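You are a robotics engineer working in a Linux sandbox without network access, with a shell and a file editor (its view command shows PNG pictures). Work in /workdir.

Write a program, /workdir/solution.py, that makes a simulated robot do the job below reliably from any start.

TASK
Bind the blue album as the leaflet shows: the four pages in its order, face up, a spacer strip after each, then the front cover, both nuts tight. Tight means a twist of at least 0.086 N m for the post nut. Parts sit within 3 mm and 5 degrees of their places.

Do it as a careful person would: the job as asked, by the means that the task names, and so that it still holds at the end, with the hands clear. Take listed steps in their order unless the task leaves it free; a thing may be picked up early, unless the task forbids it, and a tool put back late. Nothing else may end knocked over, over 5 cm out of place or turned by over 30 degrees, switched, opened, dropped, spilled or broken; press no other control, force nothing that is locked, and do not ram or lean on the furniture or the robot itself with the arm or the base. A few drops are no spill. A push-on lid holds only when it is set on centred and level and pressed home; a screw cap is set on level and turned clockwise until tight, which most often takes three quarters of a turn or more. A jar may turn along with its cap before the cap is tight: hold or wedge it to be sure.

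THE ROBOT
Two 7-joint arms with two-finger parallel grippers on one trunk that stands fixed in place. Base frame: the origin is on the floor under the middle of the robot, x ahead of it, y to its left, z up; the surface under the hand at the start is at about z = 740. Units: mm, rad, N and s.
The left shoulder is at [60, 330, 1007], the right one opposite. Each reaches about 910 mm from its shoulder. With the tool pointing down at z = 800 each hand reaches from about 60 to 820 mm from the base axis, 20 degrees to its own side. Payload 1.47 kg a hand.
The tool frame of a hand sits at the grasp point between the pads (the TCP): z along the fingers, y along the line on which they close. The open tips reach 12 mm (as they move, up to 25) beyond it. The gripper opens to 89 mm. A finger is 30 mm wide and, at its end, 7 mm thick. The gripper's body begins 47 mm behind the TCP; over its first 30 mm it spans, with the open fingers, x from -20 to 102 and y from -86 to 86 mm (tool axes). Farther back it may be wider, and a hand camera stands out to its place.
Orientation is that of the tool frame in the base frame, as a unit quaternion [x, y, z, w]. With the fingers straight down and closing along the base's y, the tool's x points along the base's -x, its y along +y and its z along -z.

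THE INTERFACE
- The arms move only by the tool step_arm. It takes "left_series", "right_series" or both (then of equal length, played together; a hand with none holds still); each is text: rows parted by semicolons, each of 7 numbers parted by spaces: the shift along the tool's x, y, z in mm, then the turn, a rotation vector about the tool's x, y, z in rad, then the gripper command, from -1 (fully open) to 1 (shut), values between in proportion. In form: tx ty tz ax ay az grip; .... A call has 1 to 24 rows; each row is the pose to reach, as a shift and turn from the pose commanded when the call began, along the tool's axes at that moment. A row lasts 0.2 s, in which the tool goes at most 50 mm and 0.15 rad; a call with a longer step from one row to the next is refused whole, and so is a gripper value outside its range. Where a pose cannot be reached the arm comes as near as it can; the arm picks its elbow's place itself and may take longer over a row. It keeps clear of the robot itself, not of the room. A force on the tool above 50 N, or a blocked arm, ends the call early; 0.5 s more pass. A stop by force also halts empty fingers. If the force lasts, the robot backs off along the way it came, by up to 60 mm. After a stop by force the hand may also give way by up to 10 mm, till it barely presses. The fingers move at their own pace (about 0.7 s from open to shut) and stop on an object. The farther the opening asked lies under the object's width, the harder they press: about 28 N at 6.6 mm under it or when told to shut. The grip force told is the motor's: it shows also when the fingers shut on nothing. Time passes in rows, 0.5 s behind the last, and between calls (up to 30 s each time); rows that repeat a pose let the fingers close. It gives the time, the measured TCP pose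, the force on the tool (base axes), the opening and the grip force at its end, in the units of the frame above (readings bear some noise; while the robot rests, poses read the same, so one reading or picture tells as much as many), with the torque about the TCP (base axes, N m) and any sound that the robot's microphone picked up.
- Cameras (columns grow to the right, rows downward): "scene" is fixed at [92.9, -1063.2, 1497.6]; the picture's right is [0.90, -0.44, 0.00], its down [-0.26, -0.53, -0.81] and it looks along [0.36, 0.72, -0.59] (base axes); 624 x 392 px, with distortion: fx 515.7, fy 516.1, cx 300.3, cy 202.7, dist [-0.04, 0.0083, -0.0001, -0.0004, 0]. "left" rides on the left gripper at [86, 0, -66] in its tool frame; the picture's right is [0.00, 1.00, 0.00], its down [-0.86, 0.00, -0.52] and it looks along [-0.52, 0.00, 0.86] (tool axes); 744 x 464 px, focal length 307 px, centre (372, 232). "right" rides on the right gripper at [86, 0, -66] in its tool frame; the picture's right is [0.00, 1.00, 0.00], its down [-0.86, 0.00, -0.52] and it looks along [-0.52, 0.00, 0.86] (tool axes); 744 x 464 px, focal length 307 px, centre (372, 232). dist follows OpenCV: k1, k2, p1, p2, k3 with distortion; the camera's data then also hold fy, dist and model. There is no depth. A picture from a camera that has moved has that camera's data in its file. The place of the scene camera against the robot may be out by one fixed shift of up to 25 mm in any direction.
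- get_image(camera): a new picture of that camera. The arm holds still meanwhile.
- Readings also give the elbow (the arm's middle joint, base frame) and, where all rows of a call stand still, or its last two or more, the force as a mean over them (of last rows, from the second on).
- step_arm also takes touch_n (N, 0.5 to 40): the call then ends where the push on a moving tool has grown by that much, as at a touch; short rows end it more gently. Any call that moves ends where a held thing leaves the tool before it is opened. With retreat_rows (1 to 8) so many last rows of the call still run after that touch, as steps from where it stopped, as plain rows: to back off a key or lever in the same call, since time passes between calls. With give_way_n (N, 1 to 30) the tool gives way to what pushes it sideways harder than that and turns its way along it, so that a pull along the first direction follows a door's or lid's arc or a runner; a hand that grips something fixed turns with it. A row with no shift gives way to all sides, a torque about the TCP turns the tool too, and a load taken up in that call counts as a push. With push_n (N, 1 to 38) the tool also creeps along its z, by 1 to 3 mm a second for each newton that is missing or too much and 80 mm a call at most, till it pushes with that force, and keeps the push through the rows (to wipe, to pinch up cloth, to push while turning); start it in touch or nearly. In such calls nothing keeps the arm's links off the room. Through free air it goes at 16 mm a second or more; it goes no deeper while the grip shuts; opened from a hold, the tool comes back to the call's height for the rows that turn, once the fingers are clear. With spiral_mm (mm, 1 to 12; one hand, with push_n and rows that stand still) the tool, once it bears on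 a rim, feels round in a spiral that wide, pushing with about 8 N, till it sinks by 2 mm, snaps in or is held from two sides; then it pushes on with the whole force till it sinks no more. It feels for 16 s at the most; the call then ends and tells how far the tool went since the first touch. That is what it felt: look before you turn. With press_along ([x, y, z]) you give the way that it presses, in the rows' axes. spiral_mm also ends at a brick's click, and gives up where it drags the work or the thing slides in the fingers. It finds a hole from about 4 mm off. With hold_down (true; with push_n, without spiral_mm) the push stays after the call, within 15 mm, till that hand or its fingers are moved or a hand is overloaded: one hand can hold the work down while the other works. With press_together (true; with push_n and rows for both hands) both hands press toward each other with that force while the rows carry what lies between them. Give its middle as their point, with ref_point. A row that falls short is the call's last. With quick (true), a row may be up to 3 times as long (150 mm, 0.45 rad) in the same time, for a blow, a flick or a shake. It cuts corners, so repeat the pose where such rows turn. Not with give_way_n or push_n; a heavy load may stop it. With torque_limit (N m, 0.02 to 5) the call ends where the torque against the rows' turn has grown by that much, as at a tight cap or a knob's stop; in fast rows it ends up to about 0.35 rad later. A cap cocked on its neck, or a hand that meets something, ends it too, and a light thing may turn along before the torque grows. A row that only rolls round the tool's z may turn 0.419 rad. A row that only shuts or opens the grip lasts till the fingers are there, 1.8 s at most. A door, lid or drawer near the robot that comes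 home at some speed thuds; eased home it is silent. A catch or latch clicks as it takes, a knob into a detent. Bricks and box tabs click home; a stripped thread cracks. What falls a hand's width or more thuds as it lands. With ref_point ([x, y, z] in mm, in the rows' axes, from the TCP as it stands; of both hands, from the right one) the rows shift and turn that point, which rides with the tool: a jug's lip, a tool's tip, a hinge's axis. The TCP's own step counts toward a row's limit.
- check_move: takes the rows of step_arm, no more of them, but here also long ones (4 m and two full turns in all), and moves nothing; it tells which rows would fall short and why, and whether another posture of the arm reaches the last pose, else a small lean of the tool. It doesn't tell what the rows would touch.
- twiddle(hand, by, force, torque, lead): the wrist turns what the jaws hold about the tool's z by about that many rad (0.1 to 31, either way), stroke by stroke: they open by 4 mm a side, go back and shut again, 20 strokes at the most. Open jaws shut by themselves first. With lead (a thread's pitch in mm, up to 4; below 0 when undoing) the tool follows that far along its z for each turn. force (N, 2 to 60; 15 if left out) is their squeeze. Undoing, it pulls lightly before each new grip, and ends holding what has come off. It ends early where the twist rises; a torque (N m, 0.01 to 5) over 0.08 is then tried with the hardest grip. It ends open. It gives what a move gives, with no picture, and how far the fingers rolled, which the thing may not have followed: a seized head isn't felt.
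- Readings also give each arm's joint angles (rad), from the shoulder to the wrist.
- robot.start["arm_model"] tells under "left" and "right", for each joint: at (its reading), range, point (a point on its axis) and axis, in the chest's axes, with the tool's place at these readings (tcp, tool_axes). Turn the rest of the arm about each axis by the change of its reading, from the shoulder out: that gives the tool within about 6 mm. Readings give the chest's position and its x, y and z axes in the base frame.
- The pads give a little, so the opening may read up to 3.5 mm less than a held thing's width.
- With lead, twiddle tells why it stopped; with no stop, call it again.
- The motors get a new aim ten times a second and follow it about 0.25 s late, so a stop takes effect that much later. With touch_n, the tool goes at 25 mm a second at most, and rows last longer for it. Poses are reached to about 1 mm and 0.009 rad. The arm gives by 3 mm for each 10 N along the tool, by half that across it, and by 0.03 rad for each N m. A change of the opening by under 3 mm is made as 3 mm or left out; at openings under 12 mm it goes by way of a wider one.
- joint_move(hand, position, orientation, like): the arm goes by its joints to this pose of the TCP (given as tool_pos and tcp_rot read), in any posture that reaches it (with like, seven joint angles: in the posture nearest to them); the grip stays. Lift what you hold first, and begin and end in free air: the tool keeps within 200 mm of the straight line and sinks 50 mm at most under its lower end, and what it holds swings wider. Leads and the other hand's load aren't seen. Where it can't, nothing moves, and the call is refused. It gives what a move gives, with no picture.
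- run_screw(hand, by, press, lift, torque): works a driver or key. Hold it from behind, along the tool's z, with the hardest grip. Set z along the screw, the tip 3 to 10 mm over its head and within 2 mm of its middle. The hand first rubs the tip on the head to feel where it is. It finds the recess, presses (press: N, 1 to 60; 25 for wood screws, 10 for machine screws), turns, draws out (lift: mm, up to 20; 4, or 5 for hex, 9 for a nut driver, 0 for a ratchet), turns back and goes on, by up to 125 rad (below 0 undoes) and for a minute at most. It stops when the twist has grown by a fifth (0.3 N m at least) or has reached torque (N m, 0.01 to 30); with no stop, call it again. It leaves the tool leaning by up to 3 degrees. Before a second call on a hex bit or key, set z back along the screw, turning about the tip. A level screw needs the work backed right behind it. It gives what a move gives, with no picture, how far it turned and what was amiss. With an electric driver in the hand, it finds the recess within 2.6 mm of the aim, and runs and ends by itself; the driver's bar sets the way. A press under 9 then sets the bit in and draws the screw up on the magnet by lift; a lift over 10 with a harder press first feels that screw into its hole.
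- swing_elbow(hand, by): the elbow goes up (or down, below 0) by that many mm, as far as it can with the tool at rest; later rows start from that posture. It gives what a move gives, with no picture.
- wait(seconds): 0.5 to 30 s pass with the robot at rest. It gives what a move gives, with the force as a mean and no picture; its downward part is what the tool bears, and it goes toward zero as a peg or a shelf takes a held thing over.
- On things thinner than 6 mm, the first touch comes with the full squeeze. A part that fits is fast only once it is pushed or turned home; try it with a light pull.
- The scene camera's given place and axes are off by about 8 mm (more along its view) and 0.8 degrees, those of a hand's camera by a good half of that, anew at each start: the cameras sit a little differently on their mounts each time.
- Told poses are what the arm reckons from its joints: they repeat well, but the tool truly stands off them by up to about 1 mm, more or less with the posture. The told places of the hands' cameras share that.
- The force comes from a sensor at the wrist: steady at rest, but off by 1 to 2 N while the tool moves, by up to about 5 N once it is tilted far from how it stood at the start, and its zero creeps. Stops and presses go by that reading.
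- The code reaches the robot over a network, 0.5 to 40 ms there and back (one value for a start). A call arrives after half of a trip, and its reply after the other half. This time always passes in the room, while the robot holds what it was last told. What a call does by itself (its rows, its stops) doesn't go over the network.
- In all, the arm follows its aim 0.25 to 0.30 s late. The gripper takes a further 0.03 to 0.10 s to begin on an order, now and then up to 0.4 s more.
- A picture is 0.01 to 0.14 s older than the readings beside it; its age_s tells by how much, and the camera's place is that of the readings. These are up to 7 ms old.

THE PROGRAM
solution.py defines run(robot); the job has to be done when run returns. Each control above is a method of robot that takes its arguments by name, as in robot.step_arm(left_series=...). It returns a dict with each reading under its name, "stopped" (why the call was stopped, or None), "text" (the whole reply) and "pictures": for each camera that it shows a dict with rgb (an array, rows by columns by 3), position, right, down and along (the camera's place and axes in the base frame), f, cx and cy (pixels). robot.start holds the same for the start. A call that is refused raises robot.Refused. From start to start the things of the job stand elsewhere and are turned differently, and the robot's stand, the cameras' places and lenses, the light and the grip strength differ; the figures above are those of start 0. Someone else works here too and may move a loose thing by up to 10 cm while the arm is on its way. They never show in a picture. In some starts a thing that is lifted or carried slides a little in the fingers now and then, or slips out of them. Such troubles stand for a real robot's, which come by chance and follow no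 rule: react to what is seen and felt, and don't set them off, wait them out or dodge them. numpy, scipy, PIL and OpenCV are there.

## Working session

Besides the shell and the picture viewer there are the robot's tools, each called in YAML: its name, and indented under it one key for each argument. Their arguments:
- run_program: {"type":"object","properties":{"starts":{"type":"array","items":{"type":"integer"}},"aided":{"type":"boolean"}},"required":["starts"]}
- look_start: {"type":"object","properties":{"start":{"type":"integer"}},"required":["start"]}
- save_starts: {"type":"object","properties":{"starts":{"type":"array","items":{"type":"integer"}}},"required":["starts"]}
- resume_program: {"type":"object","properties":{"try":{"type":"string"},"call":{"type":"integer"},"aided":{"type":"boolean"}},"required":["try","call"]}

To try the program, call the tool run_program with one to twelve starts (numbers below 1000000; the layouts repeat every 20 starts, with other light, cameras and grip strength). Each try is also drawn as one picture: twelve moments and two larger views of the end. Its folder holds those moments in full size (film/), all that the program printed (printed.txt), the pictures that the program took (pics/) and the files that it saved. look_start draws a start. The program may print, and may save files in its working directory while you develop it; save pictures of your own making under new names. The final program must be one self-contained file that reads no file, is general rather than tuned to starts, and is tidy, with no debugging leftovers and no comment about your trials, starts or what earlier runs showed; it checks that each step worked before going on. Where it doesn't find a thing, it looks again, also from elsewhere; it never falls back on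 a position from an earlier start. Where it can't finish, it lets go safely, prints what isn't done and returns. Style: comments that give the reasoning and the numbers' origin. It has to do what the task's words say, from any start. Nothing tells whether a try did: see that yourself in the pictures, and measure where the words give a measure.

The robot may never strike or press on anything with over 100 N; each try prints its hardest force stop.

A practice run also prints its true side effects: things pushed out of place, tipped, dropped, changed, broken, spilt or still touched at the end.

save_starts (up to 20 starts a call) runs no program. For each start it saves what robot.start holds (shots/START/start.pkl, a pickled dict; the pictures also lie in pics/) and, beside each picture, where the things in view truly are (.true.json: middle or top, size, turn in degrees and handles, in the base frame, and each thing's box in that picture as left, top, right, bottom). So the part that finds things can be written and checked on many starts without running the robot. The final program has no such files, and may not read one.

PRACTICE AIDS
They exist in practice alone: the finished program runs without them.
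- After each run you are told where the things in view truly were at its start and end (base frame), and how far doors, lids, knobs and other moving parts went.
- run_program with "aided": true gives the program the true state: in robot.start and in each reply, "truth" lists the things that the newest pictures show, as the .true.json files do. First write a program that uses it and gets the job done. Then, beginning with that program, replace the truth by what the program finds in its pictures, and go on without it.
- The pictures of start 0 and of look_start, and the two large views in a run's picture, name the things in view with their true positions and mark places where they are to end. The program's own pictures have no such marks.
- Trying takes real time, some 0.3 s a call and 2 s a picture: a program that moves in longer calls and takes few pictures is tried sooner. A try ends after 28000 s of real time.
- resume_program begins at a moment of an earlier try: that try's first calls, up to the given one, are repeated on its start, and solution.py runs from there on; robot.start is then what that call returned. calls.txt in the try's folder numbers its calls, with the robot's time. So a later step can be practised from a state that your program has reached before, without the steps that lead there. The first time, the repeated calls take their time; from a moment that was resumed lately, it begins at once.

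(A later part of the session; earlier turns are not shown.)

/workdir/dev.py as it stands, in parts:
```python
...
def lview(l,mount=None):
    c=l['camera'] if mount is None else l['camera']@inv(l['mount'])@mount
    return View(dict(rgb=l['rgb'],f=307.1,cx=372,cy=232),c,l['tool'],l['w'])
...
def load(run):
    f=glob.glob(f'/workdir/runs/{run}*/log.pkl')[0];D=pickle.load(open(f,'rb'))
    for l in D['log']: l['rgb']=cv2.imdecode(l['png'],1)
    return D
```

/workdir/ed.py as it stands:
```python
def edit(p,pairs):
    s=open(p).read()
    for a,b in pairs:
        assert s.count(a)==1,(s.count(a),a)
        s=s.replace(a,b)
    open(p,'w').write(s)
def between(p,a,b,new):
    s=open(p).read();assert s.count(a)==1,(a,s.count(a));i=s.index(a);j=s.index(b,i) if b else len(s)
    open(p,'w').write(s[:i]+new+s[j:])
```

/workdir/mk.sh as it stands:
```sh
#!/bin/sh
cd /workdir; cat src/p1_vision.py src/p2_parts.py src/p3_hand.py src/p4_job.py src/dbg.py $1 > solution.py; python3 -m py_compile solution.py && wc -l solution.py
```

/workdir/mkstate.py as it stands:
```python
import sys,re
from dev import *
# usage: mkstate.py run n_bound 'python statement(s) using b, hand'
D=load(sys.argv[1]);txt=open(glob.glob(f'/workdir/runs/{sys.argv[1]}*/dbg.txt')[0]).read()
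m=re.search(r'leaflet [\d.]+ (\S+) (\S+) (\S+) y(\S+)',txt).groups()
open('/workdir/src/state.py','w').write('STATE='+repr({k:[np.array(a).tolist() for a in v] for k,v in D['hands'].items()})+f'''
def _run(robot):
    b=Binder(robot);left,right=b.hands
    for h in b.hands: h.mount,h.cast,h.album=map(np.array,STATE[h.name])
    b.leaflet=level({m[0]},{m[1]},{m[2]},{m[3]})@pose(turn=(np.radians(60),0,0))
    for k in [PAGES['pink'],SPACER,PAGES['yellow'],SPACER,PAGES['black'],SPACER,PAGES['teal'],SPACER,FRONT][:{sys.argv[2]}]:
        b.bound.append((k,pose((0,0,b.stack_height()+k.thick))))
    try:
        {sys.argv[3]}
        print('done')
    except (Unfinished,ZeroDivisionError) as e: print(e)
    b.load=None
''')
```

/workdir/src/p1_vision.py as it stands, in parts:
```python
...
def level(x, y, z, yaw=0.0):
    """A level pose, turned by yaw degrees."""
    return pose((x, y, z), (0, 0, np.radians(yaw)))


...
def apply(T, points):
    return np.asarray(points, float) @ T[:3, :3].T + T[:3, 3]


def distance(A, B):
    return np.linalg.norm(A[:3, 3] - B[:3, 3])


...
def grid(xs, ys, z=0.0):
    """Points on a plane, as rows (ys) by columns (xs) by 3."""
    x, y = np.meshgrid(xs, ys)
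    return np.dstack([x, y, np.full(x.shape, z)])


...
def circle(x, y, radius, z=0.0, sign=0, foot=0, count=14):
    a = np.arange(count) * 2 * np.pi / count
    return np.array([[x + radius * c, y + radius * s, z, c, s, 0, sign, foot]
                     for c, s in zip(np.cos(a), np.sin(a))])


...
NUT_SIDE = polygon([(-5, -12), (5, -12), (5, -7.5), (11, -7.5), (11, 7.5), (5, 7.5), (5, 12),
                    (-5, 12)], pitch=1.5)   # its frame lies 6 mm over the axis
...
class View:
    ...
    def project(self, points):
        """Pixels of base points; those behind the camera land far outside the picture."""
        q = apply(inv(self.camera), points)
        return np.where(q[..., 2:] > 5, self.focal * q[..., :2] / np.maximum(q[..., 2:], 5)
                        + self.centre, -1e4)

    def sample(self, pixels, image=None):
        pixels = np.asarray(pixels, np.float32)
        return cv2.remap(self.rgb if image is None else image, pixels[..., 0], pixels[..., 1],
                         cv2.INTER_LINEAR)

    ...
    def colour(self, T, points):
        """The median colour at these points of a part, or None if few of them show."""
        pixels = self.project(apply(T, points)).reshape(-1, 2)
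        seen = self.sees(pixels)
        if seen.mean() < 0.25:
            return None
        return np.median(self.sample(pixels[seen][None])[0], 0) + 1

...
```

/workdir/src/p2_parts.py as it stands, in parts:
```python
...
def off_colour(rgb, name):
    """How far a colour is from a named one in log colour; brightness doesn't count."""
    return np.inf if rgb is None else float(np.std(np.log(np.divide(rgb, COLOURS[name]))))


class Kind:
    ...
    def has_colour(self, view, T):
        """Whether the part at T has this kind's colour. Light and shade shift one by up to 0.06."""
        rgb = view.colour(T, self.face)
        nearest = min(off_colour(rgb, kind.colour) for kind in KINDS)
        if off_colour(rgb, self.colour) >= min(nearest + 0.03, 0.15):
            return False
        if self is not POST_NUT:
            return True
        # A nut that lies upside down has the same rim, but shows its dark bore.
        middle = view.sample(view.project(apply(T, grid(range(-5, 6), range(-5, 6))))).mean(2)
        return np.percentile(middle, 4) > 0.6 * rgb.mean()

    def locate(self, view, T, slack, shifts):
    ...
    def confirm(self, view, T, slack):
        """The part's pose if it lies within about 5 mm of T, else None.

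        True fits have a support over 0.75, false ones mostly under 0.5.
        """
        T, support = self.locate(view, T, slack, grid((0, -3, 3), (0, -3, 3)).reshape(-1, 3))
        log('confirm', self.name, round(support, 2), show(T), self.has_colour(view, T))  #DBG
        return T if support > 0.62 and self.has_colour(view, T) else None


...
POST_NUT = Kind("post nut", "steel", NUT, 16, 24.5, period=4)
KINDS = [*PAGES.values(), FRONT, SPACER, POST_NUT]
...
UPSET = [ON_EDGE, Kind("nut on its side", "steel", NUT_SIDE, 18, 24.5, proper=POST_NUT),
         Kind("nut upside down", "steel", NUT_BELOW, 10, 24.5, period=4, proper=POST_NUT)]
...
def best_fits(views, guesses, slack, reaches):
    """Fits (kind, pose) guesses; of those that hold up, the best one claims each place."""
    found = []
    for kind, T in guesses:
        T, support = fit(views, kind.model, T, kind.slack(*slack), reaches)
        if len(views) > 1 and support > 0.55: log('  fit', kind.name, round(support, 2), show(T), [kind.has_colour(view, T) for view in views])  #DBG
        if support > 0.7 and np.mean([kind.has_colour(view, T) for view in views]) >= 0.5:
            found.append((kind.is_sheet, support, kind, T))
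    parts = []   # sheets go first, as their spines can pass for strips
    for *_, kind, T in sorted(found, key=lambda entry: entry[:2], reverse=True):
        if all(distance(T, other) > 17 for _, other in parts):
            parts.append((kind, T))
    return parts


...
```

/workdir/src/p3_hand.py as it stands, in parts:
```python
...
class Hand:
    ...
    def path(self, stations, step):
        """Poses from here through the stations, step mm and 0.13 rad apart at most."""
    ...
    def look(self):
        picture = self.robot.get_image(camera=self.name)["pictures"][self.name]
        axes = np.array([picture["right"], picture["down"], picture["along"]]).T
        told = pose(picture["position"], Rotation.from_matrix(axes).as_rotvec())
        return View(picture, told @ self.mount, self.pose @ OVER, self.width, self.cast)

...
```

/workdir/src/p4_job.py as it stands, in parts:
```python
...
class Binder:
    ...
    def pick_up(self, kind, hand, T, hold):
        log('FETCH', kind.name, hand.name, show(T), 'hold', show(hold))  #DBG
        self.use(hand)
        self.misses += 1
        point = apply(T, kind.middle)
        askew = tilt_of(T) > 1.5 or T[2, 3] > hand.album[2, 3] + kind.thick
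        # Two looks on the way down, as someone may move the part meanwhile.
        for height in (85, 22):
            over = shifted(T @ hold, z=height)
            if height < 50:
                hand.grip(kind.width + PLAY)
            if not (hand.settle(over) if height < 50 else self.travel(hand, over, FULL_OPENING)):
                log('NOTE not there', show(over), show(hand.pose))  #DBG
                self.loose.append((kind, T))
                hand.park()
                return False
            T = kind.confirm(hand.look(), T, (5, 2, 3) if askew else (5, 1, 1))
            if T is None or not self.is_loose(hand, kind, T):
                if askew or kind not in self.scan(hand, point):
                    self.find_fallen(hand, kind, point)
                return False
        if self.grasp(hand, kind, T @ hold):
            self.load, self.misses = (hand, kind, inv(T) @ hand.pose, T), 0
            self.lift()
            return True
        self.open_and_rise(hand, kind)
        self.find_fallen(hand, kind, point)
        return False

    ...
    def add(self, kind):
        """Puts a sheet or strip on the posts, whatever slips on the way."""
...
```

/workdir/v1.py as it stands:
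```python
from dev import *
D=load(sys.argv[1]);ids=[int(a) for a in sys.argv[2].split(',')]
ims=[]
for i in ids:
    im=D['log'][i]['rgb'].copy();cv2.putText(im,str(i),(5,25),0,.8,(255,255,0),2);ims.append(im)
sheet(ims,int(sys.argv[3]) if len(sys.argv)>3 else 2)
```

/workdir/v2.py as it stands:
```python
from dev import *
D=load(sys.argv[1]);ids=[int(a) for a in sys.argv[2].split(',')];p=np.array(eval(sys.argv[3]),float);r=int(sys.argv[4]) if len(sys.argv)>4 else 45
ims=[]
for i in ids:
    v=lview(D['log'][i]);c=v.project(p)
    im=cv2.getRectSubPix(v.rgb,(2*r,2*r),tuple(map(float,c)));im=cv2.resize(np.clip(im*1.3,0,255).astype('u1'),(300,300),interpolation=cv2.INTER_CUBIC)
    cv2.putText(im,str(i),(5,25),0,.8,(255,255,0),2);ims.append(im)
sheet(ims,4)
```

```bash
cd /workdir; grep -v EXTRA runs/023_start106/dbg.txt | head -120 | grep -v '  fit' | cut -c1-260 | head -12; grep -n 'p20 .*fit\|p14 .*fit' runs/023_start106/dbg.txt | awk '$0~/ 0\.[7-9]| 1\.0/' | cut -c1-150|head -40; python3 v1.py 023 17,18,19,20 2; cat t15.py; cat dev.py
```

```text
[2 p-1 908s] joint_move right 0 [-1.84  1.05  2.16  2.36 -0.8   1.55 -2.46]
[13 p3 932s] seen [('nut on its side', '495.30 145.16 765.94 y-80.06 t8.99'), ('post nut', '547.79 214.88 752.92 y-0.00 t9.71')]
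[17 p4 948s] confirm post nut 0.28 503.76 72.38 824.38 y0.00 t0.00 False
[17 p4 948s] cost (inf,)
[17 p4 948s] NOTE drag nut on its side 495.30 145.16 765.94 y-80.06 t8.99 left 495.83 142.20 791.54 y105.00 t0.00 [-0.27  0.96  0.  ] (np.int64(0), 0, np.float64(-142.20340223338263), np.float64(-0.9999521872093704))
[20 p4 958s] pressed 496.20 141.90 796.70 y104.95 t0.11 [-0.5  0.2  0.2]
[21 p4 961s] dragged 483.70 185.90 791.00 y104.95 t0.16 [-0.2 -0.1  0. ]
[30 p8 977s] seen [('nut upside down', '490.01 162.52 758.31 y-0.00 t1.49')]
[30 p8 977s] cost (np.int64(0), 0, 20)
[30 p8 977s] NOTE relay nut upside down 490.01 162.52 758.31 y-0.00 t1.49 -180.00 180.00 20.00 y90.00 t70.00
[30 p8 977s] FETCH nut upside down left 490.01 162.52 758.31 y-0.00 t1.49 hold -10.59 0.00 19.09 y0.00 t20.00
[34 p9 992s] confirm nut upside down 0.91 490.47 162.36 758.68 y-0.00 t1.47 True
95:[57 p14 1032s]   fit post nut 0.74 356.63 251.59 762.50 y0.00 t43.05 [np.True_, np.True_, np.True_, np.False_]
101:[57 p14 1032s]   fit post nut 0.72 443.40 364.20 757.16 y-0.00 t6.95 [np.True_, np.True_, np.True_, False]
111:[57 p14 1032s]   fit post nut 0.73 321.58 142.50 752.79 y-0.00 t9.80 [np.True_, False, np.True_, np.True_]
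112:[57 p14 1032s]   fit nut on its side 0.93 354.18 248.70 765.56 y89.83 t14.06 [True, True, True, True]
115:[57 p14 1032s]   fit nut on its side 0.94 354.69 248.73 765.74 y90.20 t11.24 [True, True, True, True]
116:[57 p14 1032s]   fit nut on its side 0.74 354.16 244.95 777.91 y89.37 t12.68 [True, True, True, True]
118:[57 p14 1032s]   fit nut on its side 0.91 357.00 248.76 765.91 y89.60 t9.01 [True, True, True, True]
119:[57 p14 1032s]   fit nut on its side 0.93 354.40 248.72 765.64 y89.97 t12.93 [True, True, True, True]
132:[73 p20 1069s]   fit post nut 0.71 445.09 264.45 789.17 y-0.00 t5.54 [np.True_, np.True_, np.True_, np.True_]
134:[73 p20 1069s]   fit post nut 0.7 445.70 266.84 752.77 y0.00 t10.09 [np.True_, np.True_, np.True_, np.True_]
135:[73 p20 1069s]   fit post nut 0.7 446.15 217.07 752.72 y-0.00 t7.10 [np.True_, np.True_, np.True_, np.True_]
136:[73 p20 1069s]   fit post nut 0.7 356.77 251.72 762.44 y0.00 t44.69 [np.True_, np.True_, np.True_, np.True_]
146:[73 p20 1069s]   fit post nut 0.72 321.92 142.85 753.09 y-0.00 t9.28 [np.True_, False, np.True_, np.True_]
147:[73 p20 1069s]   fit post nut 0.77 446.33 142.60 752.18 y-0.00 t10.38 [np.True_, np.False_, False, np.True_]
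149:[73 p20 1069s]   fit nut on its side 0.89 355.65 248.86 764.85 y89.13 t6.39 [True, True, True, True]
150:[73 p20 1069s]   fit nut on its side 0.78 350.50 248.42 788.04 y88.71 t10.96 [True, True, True, True]
151:[73 p20 1069s]   fit nut on its side 0.89 355.69 248.83 764.90 y88.73 t5.76 [True, True, True, True]
152:[73 p20 1069s]   fit nut on its side 0.83 359.98 248.91 764.53 y90.35 t24.53 [True, True, True, True]
154:[73 p20 1069s]   fit nut on its side 0.91 355.95 248.90 764.98 y89.53 t3.60 [True, True, True, True]
from dev import *
def log(*a): print(*a)
cases={'side':('020_start106',[97,98,99],POST_NUT,(503,68)),'edge':('020_start104',[54,55,56],SPACER,(615,158)),'cover':('020_start101',[80,81,82],FRONT,(520,-49)),
'page':('020_start103',[22,23,24],PAGES['pink'],(500,-170)),'inv':('020_start105',[75,78],POST_NUT,(517,169)),'tip':('016_start22',[0,1,2,3],POST_NUT,(449,-146)),
's100':('020_start100',[27,28,29],SPACER,(545,-100)),'s107':('020_start107',[54,54],SPACER,(485,68))}
for k in sys.argv[1:] or cases:
    run,ids,kind,c=cases[k];D=load(run);views=[lview(D['log'][i]) for i in ids]
    print('==',k)
    for tilt in (0,16,32,48):
        t=time.time();r=find_askew(views,kind,level(*c,749),tilt)
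        print(tilt,'%.1fs'%(time.time()-t),[(k.name,show(T)) for k,T in r])
import pickle,sys,glob,json,time
exec(open('/workdir/src/p1_vision.py').read());exec(open('/workdir/src/p2_parts.py').read());log=print
def told(p):
    T=np.eye(4);R=np.array([p['right'],p['down'],p['along']]).T;u,_,v=np.linalg.svd(R);T[:3,:3]=u@v;T[:3,3]=p['position'];return T
NOM=np.eye(4);a=np.radians(31.14);NOM[:3,:3]=np.array([[0,1,0],[-np.cos(a),0,-np.sin(a)],[-np.sin(a),0,np.cos(a)]]).T;NOM[:3,3]=[86.3,0,-66.1]
def mkview(l,mount):
    c=told(l['pic']);return View(l['pic'],c@mount,c@inv(NOM),l['w'])
def draw(v,items,scale=2):
    im=v.rgb.copy();im[v.free==0]=im[v.free==0]*.7+np.array([0,0,70])
    im=cv2.resize(im.astype('u1'),None,fx=scale,fy=scale,interpolation=cv2.INTER_CUBIC)
    for m,T in items:
        sh,px,ac,off,tr=v.edges(m,T,2)
        for p,o,t in zip(px,off,tr):
            cv2.circle(im,tuple(np.rint((p+.5)*scale-.5).astype(int).tolist()),1,(0,255,0) if abs(o)<1 and t>.5 else (255,0,0),-1)
    return im
def sheet(ims,cols,out='/workdir/v/a.png'):
    h=max(i.shape[0] for i in ims);w=max(i.shape[1] for i in ims);M=np.zeros((h*((len(ims)+cols-1)//cols),w*cols,3),'u1')
    for k,i in enumerate(ims): M[k//cols*h:k//cols*h+i.shape[0],k%cols*w:k%cols*w+i.shape[1]]=i
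    cv2.imwrite(out,M[...,::-1])
def show(T): return '%.2f %.2f %.2f yaw %.2f tilt %.2f'%(*T[:3,3],yaw_of(T),tilt_of(T))
def lview(l,mount=None):
    c=l['camera'] if mount is None else l['camera']@inv(l['mount'])@mount
    return View(dict(rgb=l['rgb'],f=307.1,cx=372,cy=232),c,l['tool'],l['w'])
def truth(s):
    f=sorted(glob.glob(f'/workdir/shots/{s%20}/pics/*scene*.true.json'))[0];return json.load(open(f))
def load(run):
    f=glob.glob(f'/workdir/runs/{run}*/log.pkl')[0];D=pickle.load(open(f,'rb'))
    for l in D['log']: l['rgb']=cv2.imdecode(l['png'],1)
    return D
```

View /workdir/v/a.png

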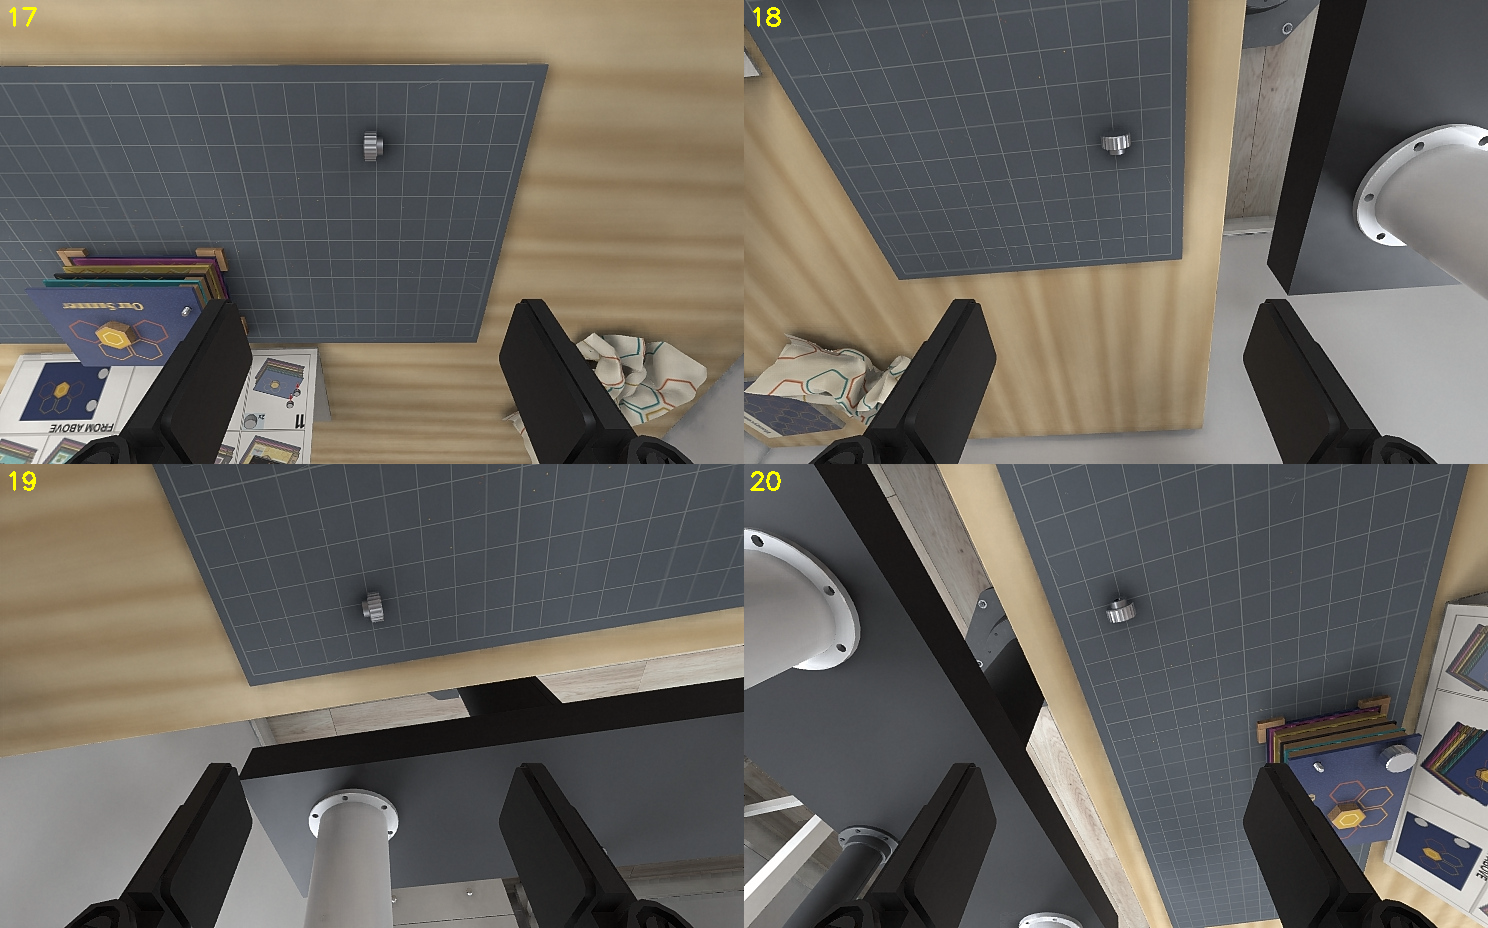

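```bash
cd /workdir; cat > t16.py <<'EOF'
from dev import *
import re
def log(*a): pass
K={k.name:k for k in KINDS+UPSET}
def feats(view,kind,T):
    ins=view.sample(view.project(apply(T,grid(np.linspace(-6,6,9),np.linspace(-6,6,9))))).reshape(-1,3)+1
    out=view.colour(T,circle(0,0,17,count=24)[:,:3])
    rgb=view.colour(T,kind.face)
    if out is None or rgb is None: return None
    return np.abs(np.log(ins/out)).mean(), off_colour(rgb,'steel'), float(np.std(np.log(rgb/(75,83,95))))
rows=[]
for run in sorted(glob.glob('runs/0[12][0-9]_*/dbg.txt')):
    n=run.split('/')[1]
    if int(n[:3]) not in (19,20,21,22,23): continue
    try: D=load(n)
    except Exception as e: continue
    for l in open(run):
        m=re.match(r'\[\d+ p(\d+) \S+\]\s+(confirm|fit) (post nut|nut on its side|nut upside down) ([\d.]+) (\S+) (\S+) (\S+) y(\S+) t(\S+)',l)
        if not m: continue
        p,w,k,s,x,y,z,yaw,t=m.groups();p=int(p);s=float(s)
        if s<0.7 and not (w=='confirm' and k!='post nut'): continue
        T=level(float(x),float(y),float(z),float(yaw))
        ids=[p] if w=='confirm' else range(p-3,p+1)
        f=[feats(lview(D['log'][i]),K[k],T) for i in ids];f=[a for a in f if a]
        if f: rows.append((n,w,k,s,x,y,z,t,np.round(np.median(f,0),2)))
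true=[r for r in rows if r[1]=='confirm' and r[2]=='post nut']
a=np.array([r[-1] for r in true]);print('true upright',len(a),np.percentile(a,[0,5,50,95,100],axis=0))
seen=set()
for r in rows:
    key=(r[0],r[2],round(float(r[4])/8),round(float(r[5])/8),round(float(r[6])/8))
    if r not in true and key not in seen: seen.add(key);print(*r)
EOF
sed -i 's/if r not in true and/if not (r[1]=="confirm" and r[2]=="post nut") and/' t16.py; python3 t16.py | cut -c1-130 | head -90
```

```text
true upright 111 [[0.37  0.    0.07 ]
 [0.425 0.01  0.085]
 [0.7   0.02  0.11 ]
 [0.985 0.09  0.18 ]
 [1.21  0.09  0.19 ]]
021_start105 fit nut upside down 1.0 496.95 207.63 759.36 0.41 [1.02 0.02 0.08]
021_start105 fit post nut 1.0 398.13 -12.87 764.58 1.81 [0.74 0.01 0.09]
021_start105 fit post nut 0.7 271.71 -14.33 751.83 9.25 [0.02 0.06 0.04]
021_start105 fit nut on its side 0.94 306.72 -110.86 766.75 2.79 [0.72 0.01 0.1 ]
021_start105 fit nut upside down 0.7 398.12 -12.89 764.62 1.73 [0.74 0.01 0.09]
022_start105 fit nut upside down 1.0 496.85 207.42 759.70 0.14 [1.01 0.01 0.08]
022_start105 fit post nut 1.0 397.85 -12.94 765.02 1.56 [0.74 0.01 0.09]
022_start105 fit nut on its side 0.94 305.12 -111.28 766.45 2.81 [0.73 0.   0.09]
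022_start105 fit nut on its side 0.7 299.11 -111.42 787.96 24.15 [0.4  0.05 0.05]
022_start105 fit nut on its side 0.7 345.89 -22.59 753.51 6.34 [0.05 0.06 0.04]
022_start105 fit nut upside down 0.7 397.85 -12.95 765.05 1.54 [0.74 0.01 0.09]
022_start105 fit post nut 1.0 306.75 -111.84 763.85 1.99 [0.83 0.01 0.08]
022_start105 fit post nut 0.72 395.40 -41.40 753.94 12.11 [0.02 0.05 0.05]
022_start105 fit post nut 0.74 395.32 -66.12 751.88 11.66 [0.02 0.05 0.04]
022_start105 fit post nut 0.75 395.45 -16.64 753.96 12.06 [0.02 0.05 0.05]
022_start105 fit post nut 0.72 271.14 -16.32 753.64 13.24 [0.02 0.05 0.04]
022_start105 fit post nut 0.7 270.40 -39.74 751.55 9.45 [0.02 0.05 0.04]
022_start105 fit nut on its side 0.72 366.83 -34.92 823.35 23.46 [0.06 0.06 0.04]
022_start105 fit nut on its side 0.71 327.82 -116.01 754.36 16.57 [0.18 0.05 0.04]
022_start105 fit nut upside down 0.7 306.75 -111.84 763.83 1.84 [0.83 0.01 0.08]
023_start106 fit post nut 1.0 567.61 68.61 820.09 3.40 [0.98 0.01 0.09]
023_start106 fit post nut 0.7 547.79 214.88 752.92 9.71 [0.01 0.06 0.04]
023_start106 fit nut on its side 0.86 493.64 144.80 766.14 2.80 [0.69 0.01 0.11]
023_start106 fit nut upside down 0.7 567.64 68.60 820.02 3.17 [0.98 0.01 0.09]
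023_start106 fit post nut 0.7 598.30 140.16 750.96 12.72 [0.02 0.05 0.04]
023_start106 fit post nut 0.7 442.77 143.79 790.78 1.76 [0.03 0.05 0.04]
023_start106 fit nut upside down 1.0 490.01 162.52 758.31 1.49 [0.58 0.01 0.08]
023_start106 fit post nut 0.74 356.63 251.59 762.50 43.05 [0.65 0.01 0.08]
023_start106 fit post nut 0.72 443.40 364.20 757.16 6.95 [0.01 0.05 0.04]
023_start106 fit post nut 0.73 321.58 142.50 752.79 9.80 [0.01 0.05 0.04]
023_start106 fit nut on its side 0.93 354.18 248.70 765.56 14.06 [0.68 0.01 0.1 ]
023_start106 fit nut on its side 0.74 354.16 244.95 777.91 12.68 [0.4  0.01 0.09]
023_start106 fit nut on its side 0.91 357.00 248.76 765.91 9.01 [0.63 0.01 0.09]
023_start106 fit post nut 0.71 445.09 264.45 789.17 5.54 [0.03 0.05 0.05]
023_start106 fit post nut 0.7 445.70 266.84 752.77 10.09 [0.01 0.05 0.05]
023_start106 fit post nut 0.7 446.15 217.07 752.72 7.10 [0.01 0.05 0.05]
023_start106 fit post nut 0.77 446.33 142.60 752.18 10.38 [0.01 0.05 0.04]
023_start106 fit nut on its side 0.78 350.50 248.42 788.04 10.96 [0.39 0.05 0.05]
023_start106 fit post nut 0.76 444.43 242.08 788.67 0.51 [0.05 0.05 0.05]
023_start106 fit post nut 0.72 445.81 192.22 752.69 8.97 [0.01 0.05 0.04]
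023_start106 fit post nut 0.73 445.89 167.60 752.67 13.06 [0.01 0.05 0.04]
023_start106 fit post nut 0.74 442.62 363.55 758.29 7.36 [0.01 0.05 0.04]
023_start106 fit post nut 0.73 335.53 154.74 788.80 7.23 [0.03 0.05 0.04]
023_start106 fit nut on its side 0.7 363.45 247.60 784.01 19.16 [0.29 0.04 0.05]
023_start106 fit post nut 0.72 521.19 353.24 789.25 4.28 [0.01 0.05 0.05]
023_start106 fit post nut 0.7 498.07 368.32 750.94 8.56 [0.01 0.05 0.04]
023_start106 fit post nut 0.73 346.63 368.33 751.00 14.21 [0.01 0.05 0.04]
023_start106 fit post nut 0.7 577.53 344.14 788.60 1.06 [0.02 0.05 0.05]
023_start106 fit post nut 0.73 490.23 365.50 788.39 3.90 [0.03 0.05 0.04]
023_start106 fit post nut 0.71 473.68 292.80 751.56 7.03 [0.01 0.05 0.04]
023_start106 fit post nut 0.71 507.73 280.39 788.86 8.12 [0.02 0.05 0.05]
023_start106 fit post nut 0.7 508.17 367.52 788.75 1.81 [0.04 0.05 0.05]
023_start106 fit post nut 0.71 598.21 292.63 751.90 11.87 [0.02 0.05 0.04]
023_start106 fit post nut 0.7 598.27 367.69 752.38 8.15 [0.01 0.05 0.05]
023_start106 fit post nut 0.71 553.41 359.31 789.26 12.47 [0.02 0.05 0.05]
023_start106 fit post nut 0.7 495.28 301.12 789.03 10.72 [0.02 0.05 0.04]
023_start106 fit post nut 0.79 597.49 342.77 752.61 12.25 [0.01 0.05 0.04]
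023_start106 fit post nut 0.73 487.22 357.53 789.30 5.58 [0.03 0.05 0.04]
023_start106 fit post nut 0.7 547.09 266.98 752.41 7.90 [0.01 0.05 0.04]
023_start106 fit post nut 0.73 457.32 352.17 788.98 5.94 [0.03 0.05 0.04]
023_start106 fit nut on its side 0.82 355.52 248.73 783.99 18.35 [0.4  0.05 0.05]
023_start106 fit nut on its side 0.74 358.55 245.76 776.46 6.04 [0.44 0.01 0.1 ]
023_start106 fit nut on its side 0.73 368.38 249.53 784.10 20.33 [0.31 0.03 0.06]
023_start106 fit post nut 0.75 349.97 259.40 761.69 4.27 [0.52 0.02 0.08]
023_start106 fit post nut 0.7 346.20 259.68 771.34 7.18 [0.47 0.02 0.07]
023_start106 fit post nut 0.7 398.46 353.83 789.37 5.66 [0.03 0.05 0.04]
023_start106 fit nut on its side 0.77 349.16 262.66 767.12 36.37 [0.56 0.   0.09]
023_start106 fit nut on its side 0.9 352.94 259.82 762.92 35.80 [0.55 0.01 0.09]
023_start106 fit post nut 0.73 349.64 261.93 765.64 45.37 [0.63 0.01 0.09]
```

```bash
cd /workdir; cat > /tmp/e.py <<'EOF'
import sys; sys.path.insert(0,'/workdir')
from ed import *
edit('src/p2_parts.py',[
("""        if self is not POST_NUT:
            return True
        # A nut that lies upside down has the same rim, but shows its dark bore.
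        middle = view.sample(view.project(apply(T, grid(range(-5, 6), range(-5, 6))))).mean(2)
        return np.percentile(middle, 4) > 0.6 * rgb.mean()
""","""        if self.proper is not POST_NUT:
            return True
        # A square of the board's grid is as wide and as grey as a nut. But it is within 6 % of
        # what lies round it, and a nut differs by 35 % or more.
        middle = view.sample(view.project(apply(T, grid(range(-5, 6), range(-5, 6))))) + 1
        around = view.colour(T, circle(0, 0, 17, count=24)[:, :3])
        if around is not None and np.abs(np.log(middle / around)).mean() < 0.15:
            return False
        # Upside down, a nut has the same rim as upright, but shows its dark bore.
        return self is not POST_NUT or np.percentile(middle.mean(2), 4) > 0.6 * rgb.mean()
"""),
("""        True fits have a support over 0.75, false ones mostly under 0.5.
""","""        True fits have a support over 0.75, false ones mostly under 0.5. The outline of a nut on
        its side changes with the view, so less is asked of that.
"""),
("""        return T if support > 0.62 and self.has_colour(view, T) else None
""","""        enough = 0.4 if self.model is NUT_SIDE else 0.62
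        return T if support > enough and self.has_colour(view, T) else None
"""),
("""        if all(distance(T, other) > 17 for _, other in parts):
""","""        if all(np.hypot(*(T - other)[:2, 3]) > 17 for _, other in parts):
"""),
])
EOF
python3 /tmp/e.py; ./mk.sh src/state.py; sed -i "s/^'s100'/'g1':('023',[11,12,13,14],POST_NUT,(354,248)),'g2':('023',[17,18,19,20],POST_NUT,(354,248)),'g3':('023',[68,69,70,71],POST_NUT,(398,353)),'g4':('022',[18,19,20,21],POST_NUT,(306,-111)),\n's100'/; s/(0,16,32,48)/(0,22,46)/; s/^def log(\*a): print(\*a)/import dev; dev.log=lambda *a:0/" t15.py; python3 t15.py g1 g2 g3 g4 side inv tip
```

```text
1377 solution.py
== g1
0 5.3s [('nut on its side', '354.75 248.74 765.74 yaw 90.25 tilt 11.05')]
22 2.4s [('post nut', '356.34 251.66 762.48 yaw -4.31 tilt 45.19')]
46 4.5s []
== g2
0 5.3s [('nut on its side', '355.68 248.86 764.91 yaw 89.54 tilt 6.36')]
22 2.3s []
46 4.2s []
== g3
0 4.8s [('nut on its side', '348.57 261.55 763.91 yaw 84.80 tilt 39.22')]
22 2.4s []
46 4.1s [('post nut', '349.65 261.94 765.66 yaw 5.62 tilt 45.45')]
== g4
0 4.9s [('post nut', '306.75 -111.84 763.84 yaw 0.00 tilt 1.97')]
22 2.2s [('post nut', '306.75 -111.85 763.85 yaw 0.15 tilt 3.17')]
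46 4.2s [('post nut', '306.75 -111.85 763.90 yaw 0.33 tilt 4.78')]
== side
0 3.2s [('post nut', '567.77 68.78 819.98 yaw -0.00 tilt 3.17'), ('nut on its side', '493.73 144.86 767.20 yaw -79.91 tilt 5.24')]
22 2.3s [('post nut', '567.76 68.77 819.97 yaw -0.44 tilt 3.79')]
46 4.2s [('post nut', '570.09 67.97 815.24 yaw -6.01 tilt 55.84')]
== inv
0 1.6s [('nut upside down', '497.09 207.78 757.06 yaw -0.00 tilt 1.82')]
22 0.8s []
46 1.9s [('post nut', '614.90 182.02 761.27 yaw -1.92 tilt 57.30')]
== tip
0 4.3s [('post nut', '434.98 -154.31 765.85 yaw 0.00 tilt 44.66')]
22 2.2s [('post nut', '434.95 -154.29 765.85 yaw -3.23 tilt 45.11')]
46 4.1s [('post nut', '434.44 -153.86 766.23 yaw -2.27 tilt 49.16')]
```

resume_program:
  try: "020_start106"
  call: 402

```text
start 106: the program ran to its end; ended at 1431 s after 169 calls; force stops 0; side effects: none; picture: runs/024_start106/film.png
truly, at the start (base frame, mm): pink page middle [385.0, -214.0, 755.0], turned -88.0 degrees; spacer strip middle [406.0, -346.0, 753.0], turned 87.0 degrees; yellow page middle [540.0, 216.0, 755.0], turned -93.0 degrees; spacer strip middle [385.0, 345.0, 753.0], turned -92.0 degrees; black page middle [540.0, -214.0, 755.0], turned -92.0 degrees; spacer strip middle [540.0, -345.0, 753.0], turned -93.0 degrees; teal page middle [385.0, 216.0, 755.0], turned -87.0 degrees; spacer strip middle [528.0, 362.0, 753.0], turned -4.0 degrees; front cover middle [372.0, 0.0, 755.0], turned -92.0 degrees; post nut middle [448.0, -113.0, 757.0], turned -90.0 degrees; post nut middle [448.0, 113.0, 757.0], turned -90.0 degrees; back cover middle [535.0, 0.0, 781.0], turned -90.0 degrees; grey project board middle [460.0, 0.0, 747.0], turned -90.0 degrees; album leaflet middle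 [743.0, -34.0, 873.0], turned -88.0 degrees
truly, at the end (base frame, mm): pink page middle [534.0, 2.0, 759.0], turned -90.0 degrees; yellow page middle [534.0, 1.0, 771.0], turned -90.0 degrees; black page middle [535.0, 1.0, 783.0], turned -90.0 degrees; teal page middle [534.0, 1.0, 795.0], turned -91.0 degrees; front cover middle [536.0, 0.0, 807.0], turned -90.0 degrees; post nut middle [567.0, 68.0, 813.0], turned -130.0 degrees; post nut middle [503.0, 68.0, 813.0], turned -9.0 degrees; back cover middle [535.0, 0.0, 781.0], turned -90.0 degrees; grey project board middle [460.0, 0.0, 747.0], turned -90.0 degrees; album leaflet middle [743.0, -34.0, 873.0], turned -88.0 degrees
done
```

```bash
cd /workdir; L(){ grep -v EXTRA runs/$1*/dbg.txt | grep -v '  fit' | grep -E 'seen|NOTE|FETCH|STOP|TRAV|FALL|press|dragg|END|REFUS|cost' | cut -c1-200; }; L 024; grep -E 'chaos|FALLEN|seen' runs/020_start104/dbg.txt | tail -12 | cut -c1-200; sed -n '655,665p' runs/020_start104/calls.txt; wc -l runs/020_start104/calls.txt; cat > L <<'EOF'
#!/bin/sh
grep -hv EXTRA /workdir/runs/$1*/dbg.txt | grep -v '  fit' | grep -E "seen|NOTE|FETCH|STOP|TRAV|FALL|press|dragg|END|REFUS|cost${2:+|$2}" | grep -v 'twist at the wrist' | sed 's/np\.[a-z0-9]*//g' | cut -c1-${W:-200}
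EOF
chmod +x L
```

```text
[13 p3 933s] seen [('nut on its side', '494.67 144.64 765.31 y-79.30 t5.14')]
[17 p4 949s] cost (inf,)
[17 p4 949s] NOTE drag nut on its side 494.67 144.64 765.31 y-79.30 t5.14 left 495.23 141.70 791.00 y105.00 t0.00 [-0.27  0.96  0.  ] (np.int64(0), 0, np.float64(-141.7034998167447), np.float64(-0.999
[20 p4 959s] pressed 495.80 141.20 796.80 y104.79 t0.16 [-0.7  0.1  0.7]
[21 p4 962s] dragged 483.30 184.70 790.40 y104.79 t0.16 [-0.5  0.1  0.3]
[30 p8 978s] seen [('nut upside down', '488.92 161.75 758.03 y-0.00 t0.29')]
[30 p8 978s] cost (np.int64(0), 0, 20)
[30 p8 978s] NOTE relay nut upside down 488.92 161.75 758.03 y-0.00 t0.29 -180.00 180.00 20.00 y90.00 t70.00
[30 p8 978s] FETCH nut upside down left 488.92 161.75 758.03 y-0.00 t0.29 hold -10.59 0.00 19.09 y0.00 t20.00
[57 p14 1033s] seen [('nut on its side', '356.76 247.77 765.18 y89.90 t10.51')]
[57 p14 1033s] cost (np.int64(0), 0, 20)
[57 p14 1033s] NOTE relay nut on its side 356.76 247.77 765.18 y89.90 t10.51 -180.00 180.00 20.00 y90.00 t70.00
[57 p14 1033s] FETCH nut on its side left 356.76 247.77 765.18 y89.90 t10.51 hold -10.59 0.00 11.09 y0.00 t20.00
[74 p20 1071s] seen [('nut on its side', '355.08 247.86 765.76 y91.40 t3.85')]
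[74 p20 1071s] cost (np.int64(0), 0, 20)
[74 p20 1071s] NOTE relay nut on its side 355.08 247.86 765.76 y91.40 t3.85 -180.00 180.00 20.00 y90.00 t70.00
[74 p20 1071s] FETCH nut on its side left 355.08 247.86 765.76 y91.40 t3.85 hold -10.59 0.00 11.09 y0.00 t20.00
[90 p26 1103s] seen [('nut on its side', '354.82 247.89 765.63 y90.80 t4.28')]
[90 p26 1103s] NOTE drag nut on its side 354.82 247.89 765.63 y90.80 t4.28 left 354.77 250.89 791.24 y120.00 t0.00 [-0.58  0.81  0.  ] (np.int64(0), 0, np.float64(-250.8876957490126), np.float64(-0.99
[95 p26 1126s] pressed 355.00 251.30 796.70 y119.90 t0.23 [-0.3  0.1  0.2]
[96 p26 1129s] dragged 328.10 287.00 792.00 y119.90 t0.23 [-0.1 -0.2 -0.1]
[105 p30 1146s] seen [('nut on its side', '357.25 261.82 767.77 y95.98 t39.84')]
[105 p30 1146s] cost (np.int64(0), 0, 20)
[105 p30 1146s] NOTE relay nut on its side 357.25 261.82 767.77 y95.98 t39.84 -180.00 180.00 20.00 y90.00 t70.00
[105 p30 1146s] FETCH nut on its side left 357.25 261.82 767.77 y95.98 t39.84 hold -10.59 0.00 11.09 y0.00 t20.00
[131 p36 1202s] seen [('post nut', '354.16 246.34 763.20 y-0.00 t1.76')]
[131 p36 1202s] cost (np.int64(0), 0, 0)
[131 p36 1202s] FETCH post nut left 354.16 246.34 763.20 y-0.00 t1.76 hold 0.00 0.00 9.50 y0.00 t0.00
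[160 p39 1404s] STOP twiddle the twist at the wrist rose to the torque asked for
[163 p39 1417s] STOP twiddle the twist at the wrist rose to the torque asked for
[169 p40 1431s] END 36.286656869
[630 p199 1631s] seen [('blue', '473.51 117.66 753.70 y-1.83 t0.28'), ('steel', '546.49 163.53 765.93 y-0.00 t0.03')]
[633 p200 1639s] seen [('blue', '474.66 118.60 752.76 y-1.95 t0.14'), ('steel', '547.63 -62.98 765.16 y-0.00 t0.03')]
[636 p201 1648s] seen [('steel', '547.44 162.90 765.64 y0.00 t0.04')]
[639 p202 1658s] seen [('steel', '548.31 -63.71 765.18 y-0.00 t0.05')]
[642 p203 1667s] seen [('blue', '474.12 117.86 753.69 y-2.12 t0.67'), ('steel', '547.02 -61.94 765.74 y0.00 t0.02'), ('steel', '546.75 162.84 766.04 y-0.00 t0.02')]
[645 p204 1676s] seen [('blue', '474.91 118.43 752.17 y-1.89 t0.17'), ('steel', '548.19 -62.02 764.94 y0.00 t0.00'), ('steel', '548.21 162.44 765.18 y-0.00 t0.04')]
[648 p205 1686s] seen [('steel', '547.85 163.22 765.71 y0.00 t0.00')]
[651 p206 1696s] seen [('steel', '548.93 -62.59 764.99 y0.00 t0.01')]
[654 p207 1705s] seen [('steel', '545.60 164.22 765.93 y-0.00 t0.04')]
[657 p208 1712s] seen [('steel', '547.01 -63.06 765.11 y-0.00 t0.04')]
[660 p209 1720s] seen [('blue', '474.05 117.50 753.04 y-1.74 t0.68'), ('steel', '546.09 -61.08 765.90 y-0.00 t0.03'), ('steel', '545.24 163.05 766.04 y-0.00 t0.04'), ('wood', '599.84 193.73 758.95 y90
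[665 p211 1735s] seen [('steel', '547.56 163.12 765.79 y0.00 t0.00'), ('steel', '547.30 -62.57 765.71 y0.00 t0.04')]
655 1710.2 s step_arm
656 1711.8 s step_arm
657 1711.8 s get_image
658 1717.7 s step_arm
659 1719.9 s step_arm
660 1719.9 s get_image
661 1728.3 s step_arm
662 1728.3 s get_image
663 1732.0 s step_arm
664 1734.6 s step_arm
665 1734.6 s get_image
666 runs/020_start104/calls.txt
```

```bash
cd /workdir; grep -v EXTRA runs/024*/dbg.txt | grep -v '  fit' | sed -n '18,40p' | cut -c1-150; python3 v2.py 024 15,16,17,21,22,23 356,248,765 30
```

```text
[57 p14 1033s] NOTE relay nut on its side 356.76 247.77 765.18 y89.90 t10.51 -180.00 180.00 20.00 y90.00 t70.00
[57 p14 1033s] FETCH nut on its side left 356.76 247.77 765.18 y89.90 t10.51 hold -10.59 0.00 11.09 y0.00 t20.00
[61 p15 1051s] confirm nut on its side 0.81 356.58 248.27 765.54 y90.61 t10.51 True
[65 p16 1054s] confirm nut on its side 0.46 356.50 249.60 766.83 y92.07 t10.52 False
[74 p20 1071s] seen [('nut on its side', '355.08 247.86 765.76 y91.40 t3.85')]
[74 p20 1071s] cost (np.int64(0), 0, 20)
[74 p20 1071s] NOTE relay nut on its side 355.08 247.86 765.76 y91.40 t3.85 -180.00 180.00 20.00 y90.00 t70.00
[74 p20 1071s] FETCH nut on its side left 355.08 247.86 765.76 y91.40 t3.85 hold -10.59 0.00 11.09 y0.00 t20.00
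[77 p21 1082s] confirm nut on its side 0.84 354.70 247.82 765.89 y95.91 t3.85 True
[81 p22 1086s] confirm nut on its side 0.54 355.47 247.72 767.52 y91.33 t3.83 False
[90 p26 1103s] seen [('nut on its side', '354.82 247.89 765.63 y90.80 t4.28')]
[90 p26 1103s] NOTE drag nut on its side 354.82 247.89 765.63 y90.80 t4.28 left 354.77 250.89 791.24 y120.00 t0.00 [-0.58  0.81  0.  ] (np.int64(0), 0
[95 p26 1126s] pressed 355.00 251.30 796.70 y119.90 t0.23 [-0.3  0.1  0.2]
[96 p26 1129s] dragged 328.10 287.00 792.00 y119.90 t0.23 [-0.1 -0.2 -0.1]
[105 p30 1146s] seen [('nut on its side', '357.25 261.82 767.77 y95.98 t39.84')]
[105 p30 1146s] cost (np.int64(0), 0, 20)
[105 p30 1146s] NOTE relay nut on its side 357.25 261.82 767.77 y95.98 t39.84 -180.00 180.00 20.00 y90.00 t70.00
[105 p30 1146s] FETCH nut on its side left 357.25 261.82 767.77 y95.98 t39.84 hold -10.59 0.00 11.09 y0.00 t20.00
[109 p31 1164s] confirm nut on its side 0.65 356.38 261.81 767.37 y95.72 t39.86 True
[114 p32 1169s] confirm nut on its side 0.54 356.35 260.73 767.14 y95.87 t39.85 True
[116 p32 1172s] down -0.21 0.32 0.67 y-0.16 t0.18 [ 0.4 -0.1  0.8]
[117 p32 1173s] grip 23.2 -0.36 0.47 0.80 y-0.02 t0.30 [-0.6  0.1  1.3]
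[131 p36 1202s] seen [('post nut', '354.16 246.34 763.20 y-0.00 t1.76')]
```

View /workdir/v/a.png

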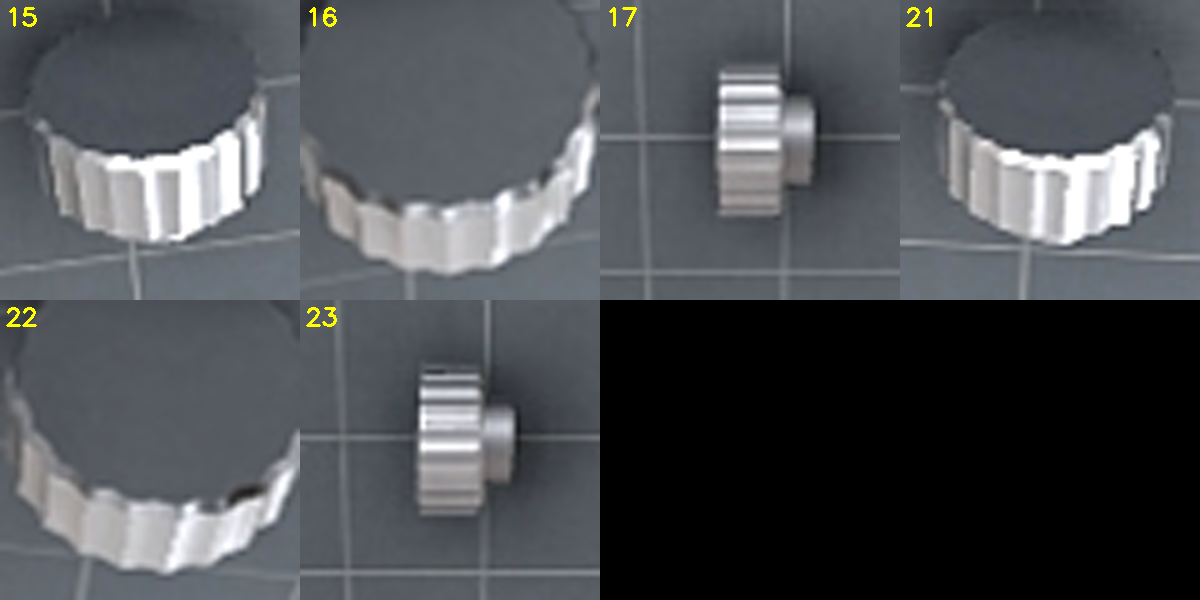

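```bash
cd /workdir; cat > /tmp/e.py <<'EOF'
import sys; sys.path.insert(0,'/workdir')
from ed import *
edit('src/p2_parts.py',[
("""        True fits have a support over 0.75, false ones mostly under 0.5. The outline of a nut on
        its side changes with the view, so less is asked of that.
""","""        True fits mostly have a support over 0.75, false ones under 0.5.
"""),
("""        enough = 0.4 if self.model is NUT_SIDE else 0.62
        return T if support > enough and self.has_colour(view, T) else None
""","""        return T if support > 0.6 and self.has_colour(view, T) else None
"""),
])
edit('src/p4_job.py',[
("""            T = kind.confirm(hand.look(), T, (5, 2, 3) if askew else (5, 1, 1))
""","""            if height < 50 and kind.model is NUT_SIDE:
                break   # from so near, only the dark face of its head shows
            T = kind.confirm(hand.look(), T, (5, 2, 3) if askew else (5, 1, 1))
""")])
EOF
python3 /tmp/e.py; python3 mkstate.py 020_start104 7 'b.scan(left,left.album[:3,3]+(-160,182,0));b.find_fallen(left,SPACER,np.array([600,170,750.]));b.add(SPACER)'; ./mk.sh src/state.py
```

```text
1377 solution.py
```

resume_program:
  try: "020_start104"
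  call: 660

```text
start 104: the program ran to its end; ended at 1928 s after 89 calls; force stops 0; side effects: none; picture: runs/025_start104/film.png
truly, at the start (base frame, mm): pink page middle [485.0, -164.0, 755.0], turned -88.0 degrees; spacer strip middle [485.0, -295.0, 753.0], turned -87.0 degrees; yellow page middle [640.0, 266.0, 755.0], turned -93.0 degrees; spacer strip middle [485.0, 395.0, 753.0], turned -92.0 degrees; black page middle [640.0, -164.0, 755.0], turned -92.0 degrees; spacer strip middle [624.0, -292.0, 753.0], turned 107.0 degrees; teal page middle [485.0, 266.0, 755.0], turned -87.0 degrees; spacer strip middle [640.0, 395.0, 753.0], turned -88.0 degrees; front cover middle [472.0, 50.0, 755.0], turned -92.0 degrees; post nut middle [548.0, -63.0, 757.0], turned -90.0 degrees; post nut middle [548.0, 163.0, 757.0], turned -90.0 degrees; grey project board middle [560.0, 50.0, 747.0], turned -90.0 degrees; back cover middle [635.0, 50.0, 781.0], turned -90.0 degrees
truly, at the end (base frame, mm): pink page middle [634.0, 51.0, 759.0], turned -90.0 degrees; yellow page middle [634.0, 51.0, 770.0], turned -90.0 degrees; spacer strip middle [634.0, 118.0, 796.0], turned -90.0 degrees; black page middle [636.0, 51.0, 782.0], turned -89.0 degrees; spacer strip middle [634.0, 119.0, 760.0], turned 90.0 degrees; teal page middle [634.0, 52.0, 794.0], turned -90.0 degrees; front cover middle [472.0, 50.0, 755.0], turned -92.0 degrees; post nut middle [548.0, -63.0, 757.0], turned -91.0 degrees; post nut middle [548.0, 163.0, 757.0], turned -90.0 degrees; back cover middle [635.0, 50.0, 781.0], turned -90.0 degrees; grey project board middle [560.0, 50.0, 747.0], turned -90.0 degrees; album leaflet middle [902.0, 135.0, 873.0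], turned -100.0 degrees
done
```

```bash
cd /workdir; ./L 025 'confirm|down|grip'
```

```text
[2 p0 1722s] seen [('front cover', '473.50 117.87 753.62 y-1.85 t0.28'), ('post nut', '546.48 163.75 765.88 y-0.00 t0.02')]
[10 p4 1740s] seen [('strip on its edge', '605.40 193.79 766.15 y90.75 t0.23')]
[10 p4 1740s] NOTE drag strip on its edge 605.40 193.79 766.15 y90.75 t0.23 left 605.40 193.79 791.65 y0.00 t0.00 [-1.   -0.01  0.  ] ((0), 0, (-193.79141237457873), (-0.9999150405726921))
[16 p4 1767s] pressed 605.60 193.20 791.30 y0.11 t0.26 [ 0.3  0.3 -0.7]
[17 p4 1770s] dragged 560.60 192.60 779.80 y0.00 t0.16 [ 0.2 -0.1 -1. ]
[26 p8 1784s] seen [('spacer strip', '591.85 193.62 757.05 y90.79 t0.85'), ('strip on its edge', '632.24 133.12 792.61 y-0.46 t14.74')]
[26 p8 1784s] NOTE drag strip on its edge 632.24 133.12 792.61 y-0.46 t14.74 left 632.24 133.12 818.11 y90.00 t0.00 [0.01 1.   0.  ] ((0), 0, (-133.11592010667266), (-0.999936358809131))
[30 p8 1802s] pressed 632.60 132.70 815.90 y90.00 t0.16 [ 0.1  0.2 -0.3]
[31 p8 1805s] dragged 633.00 177.50 799.90 y90.00 t0.16 [ 0.3  0.3 -0.6]
[40 p12 1821s] seen [('spacer strip', '591.60 193.57 757.03 y90.79 t0.94')]
[40 p12 1821s] seen [('spacer strip', '591.59 193.58 756.96 y90.77 t1.74'), ('spacer strip', '591.78 176.36 756.74 y90.65 t2.10')]
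[40 p12 1821s] cost ((4), 0, 0)
[40 p12 1821s] cost ((0), 0, 22)
[40 p12 1821s] NOTE relay spacer strip 591.59 193.58 756.96 y90.77 t1.74 -180.00 140.00 5.00 y0.00 t0.00
[40 p12 1821s] FETCH spacer strip left 591.59 193.58 756.96 y90.77 t1.74 hold 11.82 0.00 20.26 y0.00 t22.00
[43 p13 1847s] confirm spacer strip 1.0 591.73 193.47 757.69 y90.80 t1.43 True
[46 p14 1850s] confirm spacer strip 1.0 591.40 194.04 757.96 y90.81 t1.09 True
[48 p14 1853s] down -0.77 -0.20 -0.56 y0.40 t0.16 [-0.2 -0.2 -0.5]
[49 p14 1854s] grip 18.0 -0.70 -0.40 -0.20 y0.40 t0.16 [0.5 0.7 0.4]
[62 p18 1879s] seen [('spacer strip', '455.33 257.22 757.01 y0.85 t0.55')]
[62 p18 1879s] cost ((0), 0, 0)
[62 p18 1879s] FETCH spacer strip left 455.33 257.22 757.01 y0.85 t0.55 hold 0.00 0.00 16.50 y0.00 t0.00
[65 p19 1892s] confirm spacer strip 1.0 455.61 257.51 757.56 y0.91 t0.51 True
[69 p20 1895s] confirm spacer strip 1.0 455.55 257.49 758.05 y0.86 t0.47 True
[71 p20 1898s] down 0.70 0.02 -0.64 y0.40 t0.44 [ 0.3  0.  -0.9]
[72 p20 1900s] grip 18.0 0.60 -0.17 -0.14 y0.40 t0.51 [-1.   0.3  2. ]
[89 p23 1928s] confirm spacer strip 0.91 633.77 118.25 800.76 y-0.26 t0.42 True
[89 p23 1928s] END 40.441370917
```

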